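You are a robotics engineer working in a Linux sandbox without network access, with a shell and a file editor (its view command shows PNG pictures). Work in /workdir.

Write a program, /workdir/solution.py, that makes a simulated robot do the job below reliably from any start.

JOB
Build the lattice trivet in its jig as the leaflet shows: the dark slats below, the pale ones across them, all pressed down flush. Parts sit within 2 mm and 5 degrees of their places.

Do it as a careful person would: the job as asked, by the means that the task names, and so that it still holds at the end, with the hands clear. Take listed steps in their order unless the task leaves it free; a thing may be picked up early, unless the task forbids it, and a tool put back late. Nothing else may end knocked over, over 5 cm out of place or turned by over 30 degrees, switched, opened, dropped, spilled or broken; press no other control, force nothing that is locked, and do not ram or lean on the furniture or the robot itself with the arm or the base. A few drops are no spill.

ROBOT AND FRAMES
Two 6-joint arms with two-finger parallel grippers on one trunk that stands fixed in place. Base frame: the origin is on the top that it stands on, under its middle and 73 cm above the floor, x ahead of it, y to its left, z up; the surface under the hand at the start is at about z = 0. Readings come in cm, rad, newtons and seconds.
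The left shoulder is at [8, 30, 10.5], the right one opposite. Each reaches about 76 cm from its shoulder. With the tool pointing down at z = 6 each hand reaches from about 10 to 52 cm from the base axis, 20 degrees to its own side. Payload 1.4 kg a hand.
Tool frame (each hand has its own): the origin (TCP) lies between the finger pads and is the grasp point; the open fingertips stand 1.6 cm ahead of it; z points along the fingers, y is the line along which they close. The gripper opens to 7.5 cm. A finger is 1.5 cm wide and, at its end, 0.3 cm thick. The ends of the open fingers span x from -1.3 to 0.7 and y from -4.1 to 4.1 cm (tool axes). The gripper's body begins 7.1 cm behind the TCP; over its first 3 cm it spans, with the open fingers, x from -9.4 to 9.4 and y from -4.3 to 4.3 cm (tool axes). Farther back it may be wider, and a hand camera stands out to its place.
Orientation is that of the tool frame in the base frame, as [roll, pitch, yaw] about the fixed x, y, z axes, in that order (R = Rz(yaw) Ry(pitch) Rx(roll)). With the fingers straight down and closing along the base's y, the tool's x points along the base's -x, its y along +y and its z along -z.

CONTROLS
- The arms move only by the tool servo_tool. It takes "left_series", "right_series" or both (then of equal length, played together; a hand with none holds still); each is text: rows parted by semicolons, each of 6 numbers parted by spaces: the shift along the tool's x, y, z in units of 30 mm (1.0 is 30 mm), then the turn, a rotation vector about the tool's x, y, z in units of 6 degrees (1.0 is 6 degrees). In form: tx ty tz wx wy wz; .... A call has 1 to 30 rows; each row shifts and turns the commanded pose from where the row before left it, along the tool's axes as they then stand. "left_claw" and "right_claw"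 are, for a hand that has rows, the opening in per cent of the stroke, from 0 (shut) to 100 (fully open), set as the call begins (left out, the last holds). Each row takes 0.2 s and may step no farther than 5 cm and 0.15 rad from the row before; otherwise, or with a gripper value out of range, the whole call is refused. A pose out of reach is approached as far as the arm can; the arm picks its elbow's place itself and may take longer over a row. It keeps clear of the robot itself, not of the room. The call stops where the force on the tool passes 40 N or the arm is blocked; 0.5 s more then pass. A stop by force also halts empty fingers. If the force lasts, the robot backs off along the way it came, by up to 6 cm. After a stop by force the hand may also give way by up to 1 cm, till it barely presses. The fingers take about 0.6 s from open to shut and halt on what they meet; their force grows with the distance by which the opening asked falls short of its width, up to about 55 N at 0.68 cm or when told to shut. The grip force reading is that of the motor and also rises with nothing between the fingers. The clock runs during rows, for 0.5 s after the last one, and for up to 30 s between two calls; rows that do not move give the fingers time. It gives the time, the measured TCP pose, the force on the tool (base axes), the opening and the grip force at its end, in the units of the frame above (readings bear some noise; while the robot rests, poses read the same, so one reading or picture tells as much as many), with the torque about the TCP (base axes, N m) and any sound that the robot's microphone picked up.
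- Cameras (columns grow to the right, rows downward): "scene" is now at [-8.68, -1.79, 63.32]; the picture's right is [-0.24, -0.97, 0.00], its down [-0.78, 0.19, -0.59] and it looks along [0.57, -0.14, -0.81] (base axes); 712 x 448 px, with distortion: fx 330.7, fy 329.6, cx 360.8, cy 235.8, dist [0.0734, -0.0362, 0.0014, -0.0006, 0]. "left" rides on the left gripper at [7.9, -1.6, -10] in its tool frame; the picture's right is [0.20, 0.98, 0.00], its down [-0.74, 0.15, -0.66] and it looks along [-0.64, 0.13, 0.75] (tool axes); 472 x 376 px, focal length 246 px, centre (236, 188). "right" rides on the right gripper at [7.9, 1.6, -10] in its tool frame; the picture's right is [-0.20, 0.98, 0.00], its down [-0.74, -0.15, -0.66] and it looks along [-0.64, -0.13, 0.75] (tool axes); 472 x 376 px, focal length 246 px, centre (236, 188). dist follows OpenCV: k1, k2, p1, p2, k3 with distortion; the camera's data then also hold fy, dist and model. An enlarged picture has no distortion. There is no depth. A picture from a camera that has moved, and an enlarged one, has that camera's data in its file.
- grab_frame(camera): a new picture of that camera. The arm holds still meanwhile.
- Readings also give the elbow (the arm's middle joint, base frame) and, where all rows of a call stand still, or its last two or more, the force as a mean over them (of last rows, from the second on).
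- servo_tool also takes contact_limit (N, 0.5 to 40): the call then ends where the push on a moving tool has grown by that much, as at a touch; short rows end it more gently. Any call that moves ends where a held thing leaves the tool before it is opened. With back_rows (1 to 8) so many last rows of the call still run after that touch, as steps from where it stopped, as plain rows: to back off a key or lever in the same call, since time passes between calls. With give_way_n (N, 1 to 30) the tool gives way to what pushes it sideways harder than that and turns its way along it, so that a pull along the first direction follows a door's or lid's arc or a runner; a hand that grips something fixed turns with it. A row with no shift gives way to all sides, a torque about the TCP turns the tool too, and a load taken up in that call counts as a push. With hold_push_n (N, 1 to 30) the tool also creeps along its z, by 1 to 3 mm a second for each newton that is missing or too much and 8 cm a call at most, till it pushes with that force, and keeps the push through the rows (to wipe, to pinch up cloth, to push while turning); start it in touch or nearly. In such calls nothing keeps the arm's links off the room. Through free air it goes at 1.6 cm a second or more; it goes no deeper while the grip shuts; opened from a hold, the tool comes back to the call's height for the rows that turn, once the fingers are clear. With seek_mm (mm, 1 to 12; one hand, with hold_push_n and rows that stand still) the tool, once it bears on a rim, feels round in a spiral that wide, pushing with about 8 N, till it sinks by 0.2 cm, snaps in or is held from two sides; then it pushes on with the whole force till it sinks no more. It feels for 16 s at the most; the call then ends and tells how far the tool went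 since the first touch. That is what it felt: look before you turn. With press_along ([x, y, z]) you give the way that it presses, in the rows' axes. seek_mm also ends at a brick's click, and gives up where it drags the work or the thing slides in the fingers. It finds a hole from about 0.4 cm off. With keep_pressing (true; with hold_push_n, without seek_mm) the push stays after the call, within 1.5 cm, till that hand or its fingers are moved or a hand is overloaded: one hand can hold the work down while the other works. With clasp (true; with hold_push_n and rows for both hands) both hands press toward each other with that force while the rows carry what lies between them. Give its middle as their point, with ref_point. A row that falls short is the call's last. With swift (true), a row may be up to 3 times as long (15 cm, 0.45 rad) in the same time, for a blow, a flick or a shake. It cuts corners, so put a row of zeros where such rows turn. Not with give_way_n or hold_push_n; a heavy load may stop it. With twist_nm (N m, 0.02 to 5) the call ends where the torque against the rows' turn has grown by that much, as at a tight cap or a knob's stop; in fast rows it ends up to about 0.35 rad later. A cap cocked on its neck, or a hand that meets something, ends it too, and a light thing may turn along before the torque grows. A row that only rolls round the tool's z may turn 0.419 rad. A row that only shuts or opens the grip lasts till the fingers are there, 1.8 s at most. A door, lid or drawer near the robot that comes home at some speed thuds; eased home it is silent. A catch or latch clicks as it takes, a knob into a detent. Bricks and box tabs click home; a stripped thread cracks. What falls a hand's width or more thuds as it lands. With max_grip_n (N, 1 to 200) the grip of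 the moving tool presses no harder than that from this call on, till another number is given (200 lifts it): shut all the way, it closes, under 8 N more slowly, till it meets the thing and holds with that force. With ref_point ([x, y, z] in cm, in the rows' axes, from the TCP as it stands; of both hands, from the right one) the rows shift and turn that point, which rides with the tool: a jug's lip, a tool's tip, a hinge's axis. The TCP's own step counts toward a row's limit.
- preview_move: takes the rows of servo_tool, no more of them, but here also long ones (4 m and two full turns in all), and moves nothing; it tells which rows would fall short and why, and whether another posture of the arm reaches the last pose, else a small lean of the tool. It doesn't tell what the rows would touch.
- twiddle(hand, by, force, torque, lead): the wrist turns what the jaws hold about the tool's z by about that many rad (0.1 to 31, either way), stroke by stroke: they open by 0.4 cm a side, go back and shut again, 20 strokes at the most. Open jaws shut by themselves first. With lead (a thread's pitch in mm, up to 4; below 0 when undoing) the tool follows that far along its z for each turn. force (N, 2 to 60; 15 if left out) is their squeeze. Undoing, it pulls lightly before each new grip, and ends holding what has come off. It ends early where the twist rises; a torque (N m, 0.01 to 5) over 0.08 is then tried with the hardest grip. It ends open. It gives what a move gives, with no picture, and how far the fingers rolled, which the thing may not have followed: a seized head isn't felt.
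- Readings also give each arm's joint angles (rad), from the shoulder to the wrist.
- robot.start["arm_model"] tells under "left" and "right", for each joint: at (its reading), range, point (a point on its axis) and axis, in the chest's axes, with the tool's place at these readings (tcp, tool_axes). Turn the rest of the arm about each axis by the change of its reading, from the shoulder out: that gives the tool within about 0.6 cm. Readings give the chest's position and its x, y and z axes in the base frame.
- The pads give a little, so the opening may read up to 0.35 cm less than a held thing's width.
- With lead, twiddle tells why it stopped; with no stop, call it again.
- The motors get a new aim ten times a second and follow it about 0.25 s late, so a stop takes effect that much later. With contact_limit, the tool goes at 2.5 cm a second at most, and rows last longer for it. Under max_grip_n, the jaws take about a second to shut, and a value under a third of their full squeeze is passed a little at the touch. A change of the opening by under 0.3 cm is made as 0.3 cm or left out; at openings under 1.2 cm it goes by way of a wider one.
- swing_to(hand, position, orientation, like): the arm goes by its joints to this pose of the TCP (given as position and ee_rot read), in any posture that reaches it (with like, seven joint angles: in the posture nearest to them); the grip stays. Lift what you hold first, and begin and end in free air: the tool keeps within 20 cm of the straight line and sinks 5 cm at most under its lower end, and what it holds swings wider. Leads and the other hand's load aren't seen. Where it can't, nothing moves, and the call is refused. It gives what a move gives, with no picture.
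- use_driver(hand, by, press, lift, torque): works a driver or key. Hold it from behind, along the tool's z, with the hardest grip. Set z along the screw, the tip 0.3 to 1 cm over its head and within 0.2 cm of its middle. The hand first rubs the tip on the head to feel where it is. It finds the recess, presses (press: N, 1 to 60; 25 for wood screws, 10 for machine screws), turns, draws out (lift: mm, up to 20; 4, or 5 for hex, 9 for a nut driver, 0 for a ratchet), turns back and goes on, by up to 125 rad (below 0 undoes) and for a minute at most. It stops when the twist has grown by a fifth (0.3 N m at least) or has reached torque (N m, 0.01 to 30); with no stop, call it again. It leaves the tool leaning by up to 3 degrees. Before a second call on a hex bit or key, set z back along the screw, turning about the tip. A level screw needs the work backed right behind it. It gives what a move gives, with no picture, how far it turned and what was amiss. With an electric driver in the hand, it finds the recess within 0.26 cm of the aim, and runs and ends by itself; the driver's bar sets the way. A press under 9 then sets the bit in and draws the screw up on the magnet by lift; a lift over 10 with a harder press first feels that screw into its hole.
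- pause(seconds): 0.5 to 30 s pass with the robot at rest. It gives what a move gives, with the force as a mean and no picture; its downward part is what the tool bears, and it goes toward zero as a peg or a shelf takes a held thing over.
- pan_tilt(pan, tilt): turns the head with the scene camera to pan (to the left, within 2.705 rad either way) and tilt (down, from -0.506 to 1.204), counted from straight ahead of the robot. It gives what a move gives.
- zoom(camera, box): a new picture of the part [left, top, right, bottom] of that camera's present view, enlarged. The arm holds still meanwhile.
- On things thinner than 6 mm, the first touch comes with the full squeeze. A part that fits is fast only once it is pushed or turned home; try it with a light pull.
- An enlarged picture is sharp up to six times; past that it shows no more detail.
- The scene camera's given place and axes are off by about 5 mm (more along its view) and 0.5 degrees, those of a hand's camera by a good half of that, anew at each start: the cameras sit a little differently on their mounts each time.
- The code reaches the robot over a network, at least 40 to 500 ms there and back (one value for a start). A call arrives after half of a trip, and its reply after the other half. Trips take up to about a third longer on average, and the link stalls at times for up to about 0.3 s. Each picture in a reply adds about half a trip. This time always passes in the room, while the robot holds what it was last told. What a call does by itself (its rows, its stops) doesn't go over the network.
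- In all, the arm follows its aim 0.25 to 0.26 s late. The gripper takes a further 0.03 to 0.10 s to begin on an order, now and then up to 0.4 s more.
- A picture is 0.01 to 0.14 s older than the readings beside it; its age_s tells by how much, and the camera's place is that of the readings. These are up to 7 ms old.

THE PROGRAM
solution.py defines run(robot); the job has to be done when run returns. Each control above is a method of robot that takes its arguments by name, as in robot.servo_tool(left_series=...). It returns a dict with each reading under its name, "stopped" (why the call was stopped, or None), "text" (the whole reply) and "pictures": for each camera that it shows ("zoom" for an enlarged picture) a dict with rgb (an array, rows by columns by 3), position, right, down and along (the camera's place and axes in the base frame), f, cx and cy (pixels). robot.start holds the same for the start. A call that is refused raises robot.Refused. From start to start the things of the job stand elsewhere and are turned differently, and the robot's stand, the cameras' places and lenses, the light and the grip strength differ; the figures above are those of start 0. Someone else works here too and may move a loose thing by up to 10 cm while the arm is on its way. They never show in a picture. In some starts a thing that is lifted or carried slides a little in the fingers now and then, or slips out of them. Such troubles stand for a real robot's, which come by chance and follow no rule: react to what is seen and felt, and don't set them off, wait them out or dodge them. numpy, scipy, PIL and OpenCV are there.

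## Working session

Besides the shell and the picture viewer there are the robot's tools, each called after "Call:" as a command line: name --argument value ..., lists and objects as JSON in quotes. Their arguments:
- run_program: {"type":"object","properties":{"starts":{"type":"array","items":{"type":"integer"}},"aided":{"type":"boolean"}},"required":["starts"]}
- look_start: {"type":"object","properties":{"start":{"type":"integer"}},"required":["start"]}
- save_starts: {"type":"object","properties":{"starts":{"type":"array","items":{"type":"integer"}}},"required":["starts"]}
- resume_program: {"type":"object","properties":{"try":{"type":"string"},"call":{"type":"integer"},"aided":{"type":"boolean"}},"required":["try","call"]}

Start 0 reads:
clock: 0.0
left_position: [39.68, 29.66, 11.01]
left_ee_rot: [-3.136, -0.025, -3.141]
left_wrist_force: [0.0, 0.3, 0.7]
left_moment: [0.03, 0.0, -0.02]
left_finger_gap: 7.5
left_finger_force: 0.1
left_joint angles: [0.007, 0.45, 0.0, 1.335, 1.381, 1.566, 0.007]
left_elbow: [19.5, 29.89, 34.3]
right_position: [39.73, -29.7, 11.85]
right_ee_rot: [3.138, -0.035, -3.142]
right_wrist_force: [0.3, -0.3, -0.2]
right_moment: [0.03, 0.0, 0.0]
right_finger_gap: 7.5
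right_finger_force: 0.1
right_joint angles: [0.005, 0.464, 0.0, 1.283, 1.429, 1.566, 0.007]
right_elbow: [19.8, -29.93, 34.1]
chest position: [0.04, -0.0, 10.51]
chest axes: [[1.0, 0.0, 0.0], [0.0, 1.0, 0.0], [0.0, 0.0, 1.0]]
head pan, tilt: [-0.239, 0.941]
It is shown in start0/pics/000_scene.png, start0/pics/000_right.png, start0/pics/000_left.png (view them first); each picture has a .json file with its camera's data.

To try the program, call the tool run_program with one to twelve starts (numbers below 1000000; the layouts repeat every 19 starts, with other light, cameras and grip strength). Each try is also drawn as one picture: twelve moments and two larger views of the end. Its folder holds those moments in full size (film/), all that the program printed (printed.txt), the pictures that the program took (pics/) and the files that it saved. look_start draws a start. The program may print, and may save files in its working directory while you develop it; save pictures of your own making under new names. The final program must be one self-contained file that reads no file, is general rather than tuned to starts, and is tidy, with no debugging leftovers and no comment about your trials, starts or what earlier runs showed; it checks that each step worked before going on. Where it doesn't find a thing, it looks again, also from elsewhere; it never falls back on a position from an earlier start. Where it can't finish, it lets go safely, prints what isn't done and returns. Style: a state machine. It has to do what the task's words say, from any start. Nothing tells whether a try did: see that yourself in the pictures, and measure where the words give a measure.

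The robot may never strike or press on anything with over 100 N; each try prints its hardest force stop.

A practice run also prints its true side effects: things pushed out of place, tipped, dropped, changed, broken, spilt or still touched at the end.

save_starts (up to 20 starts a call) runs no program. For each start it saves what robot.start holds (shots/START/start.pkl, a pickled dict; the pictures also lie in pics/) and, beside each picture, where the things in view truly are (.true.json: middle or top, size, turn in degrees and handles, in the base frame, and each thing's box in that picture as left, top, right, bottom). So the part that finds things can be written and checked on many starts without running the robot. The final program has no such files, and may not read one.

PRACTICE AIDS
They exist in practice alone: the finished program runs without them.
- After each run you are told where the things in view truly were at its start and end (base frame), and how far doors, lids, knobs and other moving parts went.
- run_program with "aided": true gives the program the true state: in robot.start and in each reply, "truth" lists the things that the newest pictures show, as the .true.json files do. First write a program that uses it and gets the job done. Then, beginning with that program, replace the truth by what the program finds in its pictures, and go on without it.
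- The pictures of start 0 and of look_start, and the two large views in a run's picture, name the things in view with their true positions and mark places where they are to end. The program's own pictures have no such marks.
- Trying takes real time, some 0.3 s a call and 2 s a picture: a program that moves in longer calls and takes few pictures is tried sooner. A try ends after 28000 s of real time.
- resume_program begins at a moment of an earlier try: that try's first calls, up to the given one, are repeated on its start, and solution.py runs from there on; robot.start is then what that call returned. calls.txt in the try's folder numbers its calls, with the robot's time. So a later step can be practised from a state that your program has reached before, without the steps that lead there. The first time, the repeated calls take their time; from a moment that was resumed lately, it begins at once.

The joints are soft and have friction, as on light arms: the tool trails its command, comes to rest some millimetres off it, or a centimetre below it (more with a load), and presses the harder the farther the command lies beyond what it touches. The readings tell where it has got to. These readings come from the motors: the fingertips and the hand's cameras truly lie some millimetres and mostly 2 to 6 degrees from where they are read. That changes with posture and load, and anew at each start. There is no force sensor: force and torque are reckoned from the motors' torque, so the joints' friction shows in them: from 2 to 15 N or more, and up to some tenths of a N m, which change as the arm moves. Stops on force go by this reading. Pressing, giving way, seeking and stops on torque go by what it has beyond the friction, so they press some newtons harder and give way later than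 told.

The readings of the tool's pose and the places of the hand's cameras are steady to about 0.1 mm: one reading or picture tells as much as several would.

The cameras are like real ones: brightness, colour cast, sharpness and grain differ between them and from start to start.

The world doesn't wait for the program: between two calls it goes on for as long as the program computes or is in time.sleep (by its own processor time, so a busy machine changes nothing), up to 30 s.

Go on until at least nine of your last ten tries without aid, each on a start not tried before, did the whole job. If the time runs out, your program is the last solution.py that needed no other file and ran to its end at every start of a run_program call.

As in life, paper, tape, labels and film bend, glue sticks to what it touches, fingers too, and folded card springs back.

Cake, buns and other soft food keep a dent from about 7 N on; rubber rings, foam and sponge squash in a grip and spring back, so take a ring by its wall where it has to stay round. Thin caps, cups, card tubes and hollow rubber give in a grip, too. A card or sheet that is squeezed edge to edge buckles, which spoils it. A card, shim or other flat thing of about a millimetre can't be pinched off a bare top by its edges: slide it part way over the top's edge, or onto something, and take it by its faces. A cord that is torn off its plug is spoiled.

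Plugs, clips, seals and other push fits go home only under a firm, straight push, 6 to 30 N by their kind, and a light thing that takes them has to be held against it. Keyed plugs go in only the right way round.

```bash
cd /workdir; ls -laR . | head -60; cat start0/pics/*.json; nproc; python3 --version
```

```text
.:
total 16
drwxr-xr-x  4 agent agent 4096 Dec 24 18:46 .
drwxr-xr-x 22 root  root  4096 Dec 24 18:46 ..
drwxr-xr-x  2 agent agent 4096 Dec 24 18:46 pics
drwxr-xr-x  3 agent agent 4096 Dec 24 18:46 start0

./pics:
total 8
drwxr-xr-x 2 agent agent 4096 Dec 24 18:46 .
drwxr-xr-x 4 agent agent 4096 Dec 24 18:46 ..

./start0:
total 12
drwxr-xr-x 3 agent agent 4096 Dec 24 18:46 .
drwxr-xr-x 4 agent agent 4096 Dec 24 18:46 ..
drwxr-xr-x 2 agent agent 4096 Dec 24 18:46 pics

./start0/pics:
total 960
drwxr-xr-x 2 agent agent   4096 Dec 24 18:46 .
drwxr-xr-x 3 agent agent   4096 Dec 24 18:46 ..
-rw-r--r-- 1 agent agent    192 Jan  1  1970 000_left.json
-rw-r--r-- 1 agent agent 227420 Jan  1  1970 000_left.png
-rw-r--r-- 1 agent agent    197 Jan  1  1970 000_right.json
-rw-r--r-- 1 agent agent 263884 Jan  1  1970 000_right.png
-rw-r--r-- 1 agent agent    275 Jan  1  1970 000_scene.json
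-rw-r--r-- 1 agent agent 464291 Jan  1  1970 000_scene.png
{"position": [32.11, 28.11, 21.05], "right": [-0.2035, 0.9791, 0.0], "down": [0.7546, 0.1569, 0.6372], "along": [0.6238, 0.1297, -0.7707], "f": 246.2, "cx": 236.0, "cy": 188.0, "age_s": 0.044}{"position": [32.23, -28.13, 22.16], "right": [0.2024, 0.9793, -0.004], "down": [0.7615, -0.1548, 0.6294], "along": [0.6157, -0.1305, -0.7771], "f": 246.2, "cx": 236.0, "cy": 188.0, "age_s": 0.034}{"position": [-8.68, -1.79, 63.32], "right": [-0.2377, -0.9713, 0.0], "down": [-0.7844, 0.1919, -0.5898], "along": [0.5729, -0.1402, -0.8075], "f": 330.7, "cx": 360.8, "cy": 235.8, "fy": 329.6, "dist": [0.0734, -0.0362, 0.0014, -0.0006, 0], "model": "radial", "age_s": 0.038}2
Python 3.13.15
```

View /workdir/start0/pics/000_scene.png

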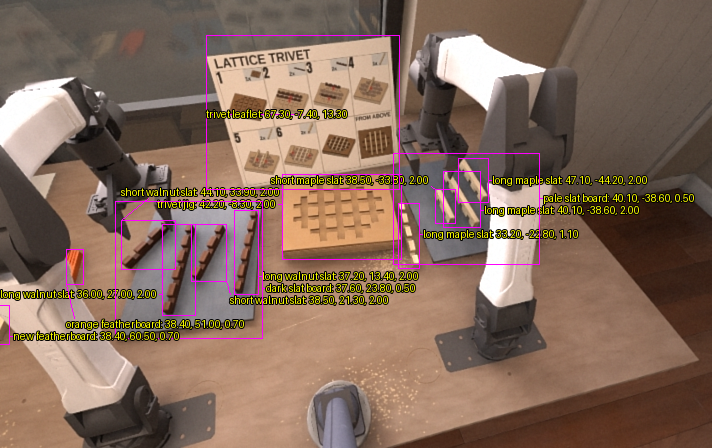

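View /workdir/start0/pics/000_right.png

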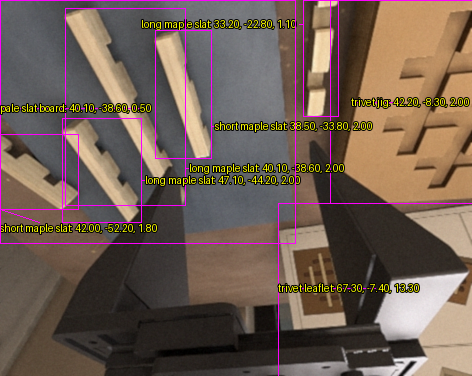

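View /workdir/start0/pics/000_left.png

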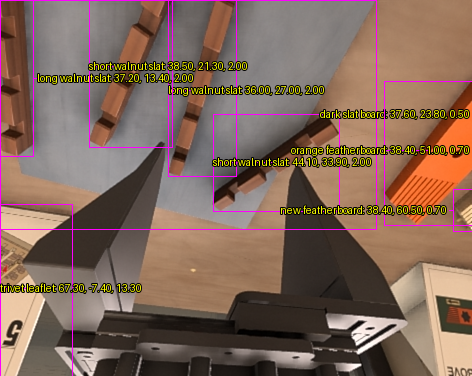

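Call:
save_starts --starts '[0,1,2,3,4,5,6,7,8,9,10,11,12,13,14,15,16,17,18]'

```text
shots/0: start.pkl, pics/000_scene.true.json, pics/000_right.true.json, pics/000_left.true.json
shots/1: start.pkl, pics/000_scene.true.json, pics/000_right.true.json, pics/000_left.true.json
shots/2: start.pkl, pics/000_scene.true.json, pics/000_right.true.json, pics/000_left.true.json
shots/3: start.pkl, pics/000_scene.true.json, pics/000_right.true.json, pics/000_left.true.json
shots/4: start.pkl, pics/000_scene.true.json, pics/000_right.true.json, pics/000_left.true.json
shots/5: start.pkl, pics/000_scene.true.json, pics/000_right.true.json, pics/000_left.true.json
shots/6: start.pkl, pics/000_scene.true.json, pics/000_right.true.json, pics/000_left.true.json
shots/7: start.pkl, pics/000_scene.true.json, pics/000_right.true.json, pics/000_left.true.json
shots/8: start.pkl, pics/000_scene.true.json, pics/000_right.true.json, pics/000_left.true.json
shots/9: start.pkl, pics/000_scene.true.json, pics/000_right.true.json, pics/000_left.true.json
shots/10: start.pkl, pics/000_scene.true.json, pics/000_right.true.json, pics/000_left.true.json
shots/11: start.pkl, pics/000_scene.true.json, pics/000_right.true.json, pics/000_left.true.json
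shots/12: start.pkl, pics/000_scene.true.json, pics/000_right.true.json, pics/000_left.true.json
shots/13: start.pkl, pics/000_scene.true.json, pics/000_right.true.json, pics/000_left.true.json
shots/14: start.pkl, pics/000_scene.true.json, pics/000_right.true.json, pics/000_left.true.json
shots/15: start.pkl, pics/000_scene.true.json, pics/000_right.true.json, pics/000_left.true.json
shots/16: start.pkl, pics/000_scene.true.json, pics/000_right.true.json, pics/000_left.true.json
shots/17: start.pkl, pics/000_scene.true.json, pics/000_right.true.json, pics/000_left.true.json
shots/18: start.pkl, pics/000_scene.true.json, pics/000_right.true.json, pics/000_left.true.json
```

Call:
look_start --start 1

```text
clock: 0.0
left_position: [39.74, 29.63, 10.98]
left_ee_rot: [-3.136, -0.024, -3.142]
left_wrist_force: [0.7, -0.1, 0.1]
left_moment: [-0.02, -0.01, -0.01]
left_finger_gap: 7.5
left_finger_force: 0.1
left_joint angles: [0.007, 0.45, 0.0, 1.335, 1.381, 1.566, 0.007]
left_elbow: [19.49, 29.9, 34.32]
right_position: [39.78, -29.71, 11.77]
right_ee_rot: [3.14, -0.035, 3.14]
right_wrist_force: [-0.6, 1.1, -0.3]
right_moment: [0.01, -0.01, 0.0]
right_finger_gap: 7.5
right_finger_force: 0.1
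right_joint angles: [0.005, 0.464, 0.0, 1.286, 1.426, 1.569, 0.007]
right_elbow: [19.8, -29.89, 34.1]
chest position: [-0.01, 0.0, 10.51]
chest axes: [[1.0, 0.0, 0.0], [0.0, 1.0, 0.0], [0.0, 0.0, 1.0]]
head pan, tilt: [0.028, 0.887]
pictures: runs/002_start1/pics/000_scene.png, runs/002_start1/pics/000_right.png, runs/002_start1/pics/000_left.png
```

```bash
cd /workdir; ls -R shots/0 runs; for f in shots/0/pics/*.true.json; do echo $f; cat $f; echo; done; python3 -c "
import pickle
d=pickle.load(open('shots/0/start.pkl','rb'))
for k,v in d.items():
    if k=='pictures':
        for c,p in v.items(): print(c,{a:(b if a!='rgb' else b.shape) for a,b in p.items()})
    else: print(k,repr(v))
"
```

```text
runs:
002_start1

runs/002_start1:
pics

runs/002_start1/pics:
000_left.json
000_left.png
000_right.json
000_right.png
000_scene.json
000_scene.png

shots/0:
pics
start.pkl

shots/0/pics:
000_left.json
000_left.png
000_left.true.json
000_right.json
000_right.png
000_right.true.json
000_scene.json
000_scene.png
000_scene.true.json
shots/0/pics/000_left.true.json
{"time_s": 0.0, "things": [{"name": "trivet jig", "centre": [42.2, -8.3, 2.0], "size": [26.0, 21.0, 3.9], "yaw": 83.0, "tilt": 0, "foot_top_z": [0.0, 3.9]}, {"name": "long walnut slat", "centre": [36.0, 27.0, 2.0], "size": [21.0, 1.2, 2.2], "yaw": -9.0, "tilt": 0, "foot_top_z": [0.9, 3.1], "box": [168, 0, 236, 176]}, {"name": "long walnut slat", "centre": [37.2, 13.4, 2.0], "size": [21.0, 1.2, 2.2], "yaw": 168.0, "tilt": 0, "foot_top_z": [0.9, 3.1], "box": [0, 0, 33, 156]}, {"name": "short walnut slat", "centre": [38.5, 21.3, 2.0], "size": [13.5, 1.2, 2.2], "yaw": -23.0, "tilt": 0, "foot_top_z": [0.9, 3.1], "box": [89, 0, 172, 147]}, {"name": "short walnut slat", "centre": [44.1, 33.9, 2.0], "size": [13.5, 1.2, 2.2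], "yaw": 144.0, "tilt": 0, "foot_top_z": [0.9, 3.1], "box": [213, 114, 339, 211]}, {"name": "long maple slat", "centre": [33.2, -22.8, 1.1], "size": [17.5, 1.2, 2.2], "yaw": 173.0, "tilt": 180, "foot_top_z": [0.0, 2.2]}, {"name": "long maple slat", "centre": [40.1, -38.6, 2.0], "size": [17.5, 1.2, 2.2], "yaw": 1.0, "tilt": 0, "foot_top_z": [0.9, 3.1]}, {"name": "long maple slat", "centre": [47.1, -44.2, 2.0], "size": [17.5, 1.2, 2.2], "yaw": 0.0, "tilt": 0, "foot_top_z": [0.9, 3.1]}, {"name": "short maple slat", "centre": [38.5, -33.8, 2.0], "size": [9.5, 1.2, 2.2], "yaw": -1.0, "tilt": 0, "foot_top_z": [0.9, 3.1]}, {"name": "short maple slat", "centre": [42.0, -52.2, 1.8], "size": [9.5, 1.2, 2.2], "yaw": -152.0, "tilt": 15, "foot_top_z": [0.0, 3.5]}, {"name": "dark slat board", "centre": [37.6, 23.8, 0.5], "size": [25.0, 31.0, 0.9], "yaw": -97.0, "tilt": 0, "foot_top_z": [0.0, 0.9], "box": [0, 0, 376, 229]}, {"name": "pale slat board", "centre": [40.1, -38.6, 0.5], "size": [25.0, 31.0, 0.9], "yaw": -90.0, "tilt": 0, "foot_top_z": [0.0, 0.9]}, {"name": "orange featherboard", "centre": [38.4, 51.0, 0.7], "size": [19.8, 5.4, 1.4], "yaw": 1.0, "tilt": 0, "foot_top_z": [0.0, 1.4], "box": [384, 81, 472, 225]}, {"name": "new featherboard", "centre": [38.4, 60.5, 0.7], "size": [19.8, 5.4, 1.4], "yaw": -4.0, "tilt": 0, "foot_top_z": [0.0, 1.4], "box": [453, 189, 472, 231]}, {"name": "trivet leaflet", "centre": [67.3, -7.4, 13.3], "size": [42.0, 19.3, 26.5], "yaw": -90.0, "tilt": 0, "foot_top_z": [0.0, 26.5], "box": [0, 204, 72, 376]}]}
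shots/0/pics/000_right.true.json
{"time_s": 0.0, "things": [{"name": "trivet jig", "centre": [42.2, -8.3, 2.0], "size": [26.0, 21.0, 3.9], "yaw": 83.0, "tilt": 0, "foot_top_z": [0.0, 3.9], "box": [330, 0, 472, 203]}, {"name": "long walnut slat", "centre": [36.0, 27.0, 2.0], "size": [21.0, 1.2, 2.2], "yaw": -9.0, "tilt": 0, "foot_top_z": [0.9, 3.1]}, {"name": "long walnut slat", "centre": [37.2, 13.4, 2.0], "size": [21.0, 1.2, 2.2], "yaw": 168.0, "tilt": 0, "foot_top_z": [0.9, 3.1]}, {"name": "short walnut slat", "centre": [38.5, 21.3, 2.0], "size": [13.5, 1.2, 2.2], "yaw": -23.0, "tilt": 0, "foot_top_z": [0.9, 3.1]}, {"name": "short walnut slat", "centre": [44.1, 33.9, 2.0], "size": [13.5, 1.2, 2.2], "yaw": 144.0, "tilt": 0, "foot_top_z": [0.9, 3.1]}, {"name": "long maple slat", "centre": [33.2, -22.8, 1.1], "size": [17.5, 1.2, 2.2], "yaw": 173.0, "tilt": 180, "foot_top_z": [0.0, 2.2], "box": [303, 0, 338, 116]}, {"name": "long maple slat", "centre": [40.1, -38.6, 2.0], "size": [17.5, 1.2, 2.2], "yaw": 1.0, "tilt": 0, "foot_top_z": [0.9, 3.1], "box": [65, 8, 185, 205]}, {"name": "long maple slat", "centre": [47.1, -44.2, 2.0], "size": [17.5, 1.2, 2.2], "yaw": 0.0, "tilt": 0, "foot_top_z": [0.9, 3.1], "box": [62, 118, 141, 222]}, {"name": "short maple slat", "centre": [38.5, -33.8, 2.0], "size": [9.5, 1.2, 2.2], "yaw": -1.0, "tilt": 0, "foot_top_z": [0.9, 3.1], "box": [155, 30, 211, 158]}, {"name": "short maple slat", "centre": [42.0, -52.2, 1.8], "size": [9.5, 1.2, 2.2], "yaw": -152.0, "tilt": 15, "foot_top_z": [0.0, 3.5], "box": [0, 134, 78, 209]}, {"name": "dark slat board", "centre": [37.6, 23.8, 0.5], "size": [25.0, 31.0, 0.9], "yaw": -97.0, "tilt": 0, "foot_top_z": [0.0, 0.9]}, {"name": "pale slat board", "centre": [40.1, -38.6, 0.5], "size": [25.0, 31.0, 0.9], "yaw":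 -90.0, "tilt": 0, "foot_top_z": [0.0, 0.9], "box": [0, 0, 295, 243]}, {"name": "orange featherboard", "centre": [38.4, 51.0, 0.7], "size": [19.8, 5.4, 1.4], "yaw": 1.0, "tilt": 0, "foot_top_z": [0.0, 1.4]}, {"name": "new featherboard", "centre": [38.4, 60.5, 0.7], "size": [19.8, 5.4, 1.4], "yaw": -4.0, "tilt": 0, "foot_top_z": [0.0, 1.4]}, {"name": "trivet leaflet", "centre": [67.3, -7.4, 13.3], "size": [42.0, 19.3, 26.5], "yaw": -90.0, "tilt": 0, "foot_top_z": [0.0, 26.5], "box": [278, 203, 472, 376]}]}
shots/0/pics/000_scene.true.json
{"time_s": 0.0, "things": [{"name": "trivet jig", "centre": [42.2, -8.3, 2.0], "size": [26.0, 21.0, 3.9], "yaw": 83.0, "tilt": 0, "foot_top_z": [0.0, 3.9], "box": [282, 174, 401, 259]}, {"name": "long walnut slat", "centre": [36.0, 27.0, 2.0], "size": [21.0, 1.2, 2.2], "yaw": -9.0, "tilt": 0, "foot_top_z": [0.9, 3.1], "box": [162, 224, 195, 315]}, {"name": "long walnut slat", "centre": [37.2, 13.4, 2.0], "size": [21.0, 1.2, 2.2], "yaw": 168.0, "tilt": 0, "foot_top_z": [0.9, 3.1], "box": [234, 210, 258, 294]}, {"name": "short walnut slat", "centre": [38.5, 21.3, 2.0], "size": [13.5, 1.2, 2.2], "yaw": -23.0, "tilt": 0, "foot_top_z": [0.9, 3.1], "box": [191, 224, 226, 281]}, {"name": "short walnut slat", "centre": [44.1, 33.9, 2.0], "size": [13.5, 1.2, 2.2], "yaw": 144.0, "tilt": 0, "foot_top_z": [0.9, 3.1], "box": [121, 220, 175, 269]}, {"name": "long maple slat", "centre": [33.2, -22.8, 1.1], "size": [17.5, 1.2, 2.2], "yaw": 173.0, "tilt": 180, "foot_top_z": [0.0, 2.2], "box": [398, 203, 419, 268]}, {"name": "long maple slat", "centre": [40.1, -38.6, 2.0], "size": [17.5, 1.2, 2.2], "yaw": 1.0, "tilt": 0, "foot_top_z": [0.9, 3.1], "box": [443, 171, 480, 227]}, {"name": "long maple slat", "centre": [47.1, -44.2, 2.0], "size": [17.5, 1.2, 2.2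], "yaw": 0.0, "tilt": 0, "foot_top_z": [0.9, 3.1], "box": [458, 158, 488, 202]}, {"name": "short maple slat", "centre": [38.5, -33.8, 2.0], "size": [9.5, 1.2, 2.2], "yaw": -1.0, "tilt": 0, "foot_top_z": [0.9, 3.1], "box": [435, 189, 455, 223]}, {"name": "short maple slat", "centre": [42.0, -52.2, 1.8], "size": [9.5, 1.2, 2.2], "yaw": -152.0, "tilt": 15, "foot_top_z": [0.0, 3.5]}, {"name": "dark slat board", "centre": [37.6, 23.8, 0.5], "size": [25.0, 31.0, 0.9], "yaw": -97.0, "tilt": 0, "foot_top_z": [0.0, 0.9], "box": [115, 201, 262, 338]}, {"name": "pale slat board", "centre": [40.1, -38.6, 0.5], "size": [25.0, 31.0, 0.9], "yaw": -90.0, "tilt": 0, "foot_top_z": [0.0, 0.9], "box": [393, 153, 539, 264]}, {"name": "orange featherboard", "centre": [38.4, 51.0, 0.7], "size": [19.8, 5.4, 1.4], "yaw": 1.0, "tilt": 0, "foot_top_z": [0.0, 1.4], "box": [66, 249, 83, 284]}, {"name": "new featherboard", "centre": [38.4, 60.5, 0.7], "size": [19.8, 5.4, 1.4], "yaw": -4.0, "tilt": 0, "foot_top_z": [0.0, 1.4], "box": [-24, 305, 9, 344]}, {"name": "trivet leaflet", "centre": [67.3, -7.4, 13.3], "size": [42.0, 19.3, 26.5], "yaw": -90.0, "tilt": 0, "foot_top_z": [0.0, 26.5], "box": [206, 35, 399, 189]}]}
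stopped None
text 'clock: 0.0\nleft_position: [39.68, 29.66, 11.01]\nleft_ee_rot: [-3.136, -0.025, -3.141]\nleft_wrist_force: [0.0, 0.3, 0.7]\nleft_moment: [0.03, 0.0, -0.02]\nleft_finger_gap: 7.5\nleft_finger_force: 0.1\nleft_joint angles: [0.007, 0.45, 0.0, 1.335, 1.381, 1.566, 0.007]\nleft_elbow: [19.5, 29.89, 34.3]\nright_position: [39.73, -29.7, 11.85]\nright_ee_rot: [3.138, -0.035, -3.142]\nright_wrist_force: [0.3, -0.3, -0.2]\nright_moment: [0.03, 0.0, 0.0]\nright_finger_gap: 7.5\nright_finger_force: 0.1\nright_joint angles: [0.005, 0.464, 0.0, 1.283, 1.429, 1.566, 0.007]\nright_elbow: [19.8, -29.93, 34.1]\nchest position: [0.04, -0.0, 10.51]\nchest axes: [[1.0, 0.0, 0.0], [0.0, 1.0, 0.0], [0.0, 0.0, 1.0]]\nhead pan, tilt: [-0.239, 0.941]'
clock 0.0
left_position [39.68, 29.66, 11.01]
left_ee_rot [-3.136, -0.025, -3.141]
left_wrist_force [0.0, 0.3, 0.7]
left_moment [0.03, 0.0, -0.02]
left_finger_gap 7.5
left_finger_force 0.1
left_joint angles [0.007, 0.45, 0.0, 1.335, 1.381, 1.566, 0.007]
left_elbow [19.5, 29.89, 34.3]
right_position [39.73, -29.7, 11.85]
right_ee_rot [3.138, -0.035, -3.142]
right_wrist_force [0.3, -0.3, -0.2]
right_moment [0.03, 0.0, 0.0]
right_finger_gap 7.5
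right_finger_force 0.1
right_joint angles [0.005, 0.464, 0.0, 1.283, 1.429, 1.566, 0.007]
right_elbow [19.8, -29.93, 34.1]
chest position [0.04, -0.0, 10.51]
chest axes [[1.0, 0.0, 0.0], [0.0, 1.0, 0.0], [0.0, 0.0, 1.0]]
head pan, tilt [-0.239, 0.941]
scene {'position': array([-8.68, -1.79, 63.32]), 'right': array([-0.2377, -0.9713,  0.    ]), 'down': array([-0.7844,  0.1919, -0.5898]), 'along': array([ 0.5729, -0.1402, -0.8075]), 'f': 330.7, 'cx': 360.8, 'cy': 235.8, 'fy': 329.6, 'dist': array([ 0.0734, -0.0362,  0.0014, -0.0006,  0.    ]), 'model': 'radial', 'age_s': 0.038, 'rgb': (448, 712, 3)}
right {'position': array([ 32.23, -28.13,  22.16]), 'right': array([ 0.2024,  0.9793, -0.004 ]), 'down': array([ 0.7615, -0.1548,  0.6294]), 'along': array([ 0.6157, -0.1305, -0.7771]), 'f': 246.2, 'cx': 236.0, 'cy': 188.0, 'age_s': 0.034, 'rgb': (376, 472, 3)}
left {'position': array([32.11, 28.11, 21.05]), 'right': array([-0.2035,  0.9791,  0.    ]), 'down': array([0.7546, 0.1569, 0.6372]), 'along': array([ 0.6238,  0.1297, -0.7707]), 'f': 246.2, 'cx': 236.0, 'cy': 188.0, 'age_s': 0.044, 'rgb': (376, 472, 3)}
arm_model {'left': {'at': [0.00716, 0.44995, 0.0, 1.33588, 1.3809, 1.56608, 0.00716], 'range': [[-2.58309, 3.01942], [-1.53589, 2.05949], [0.0, 0.0], [0.03491, 3.05433], [-1.53589, 1.53589], [0.03491, 3.10669], [-2.05949, 2.05949]], 'point': [[6.0, 30.0, -4.09], [8.0, 29.98, 0.0], [8.0, 29.98, 0.0], [19.48, 29.9, 23.78], [44.7, 29.72, 24.41], [48.46, 29.69, 16.91], [44.42, 29.71, 13.48]], 'axis': [[0.0, 0.0, -1.0], [0.0072, 1.0, 0.0], [0.0, 0.0, 0.0], [0.0072, 1.0, 0.0], [0.0072, 1.0, 0.0], [0.9997, -0.0072, -0.0252], [0.0252, 0.0045, 0.9997]], 'slides': [False, False, False, False, False, False, False], 'tcp': [39.69, 29.65, 0.5], 'tool_axes': [[-0.9997, 0.0001, 0.0252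], [-0.0001, 1.0, -0.0045], [-0.0252, -0.0045, -0.9997]]}, 'right': {'at': [0.00611, 0.46391, 0.0, 1.28369, 1.4296, 1.56626, 0.00611], 'range': [[-2.58309, 3.01942], [-1.53589, 2.05949], [0.0, 0.0], [0.03491, 3.05433], [-1.53589, 1.53589], [0.03491, 3.10669], [-2.05949, 2.05949]], 'point': [[6.0, -30.0, -4.09], [8.0, -29.99, 0.0], [8.0, -29.99, 0.0], [19.81, -29.91, 23.61], [44.99, -29.76, 25.21], [48.67, -29.74, 17.67], [44.6, -29.75, 14.29]], 'axis': [[0.0, 0.0, 1.0], [-0.0061, 1.0, 0.0], [0.0, 0.0, 0.0], [-0.0061, 1.0, 0.0], [-0.0061, 1.0, 0.0], [-0.9993, -0.0061, 0.0356], [-0.0357, 0.0043, -0.9994]], 'slides': [False, False, False, False, False, False, False], 'tcp': [39.73, -29.69, 1.35], 'tool_axes': [[-0.9994, 0.0001, 0.0357], [0.0003, 1.0, 0.0043], [-0.0357, 0.0043, -0.9994]]}}
```

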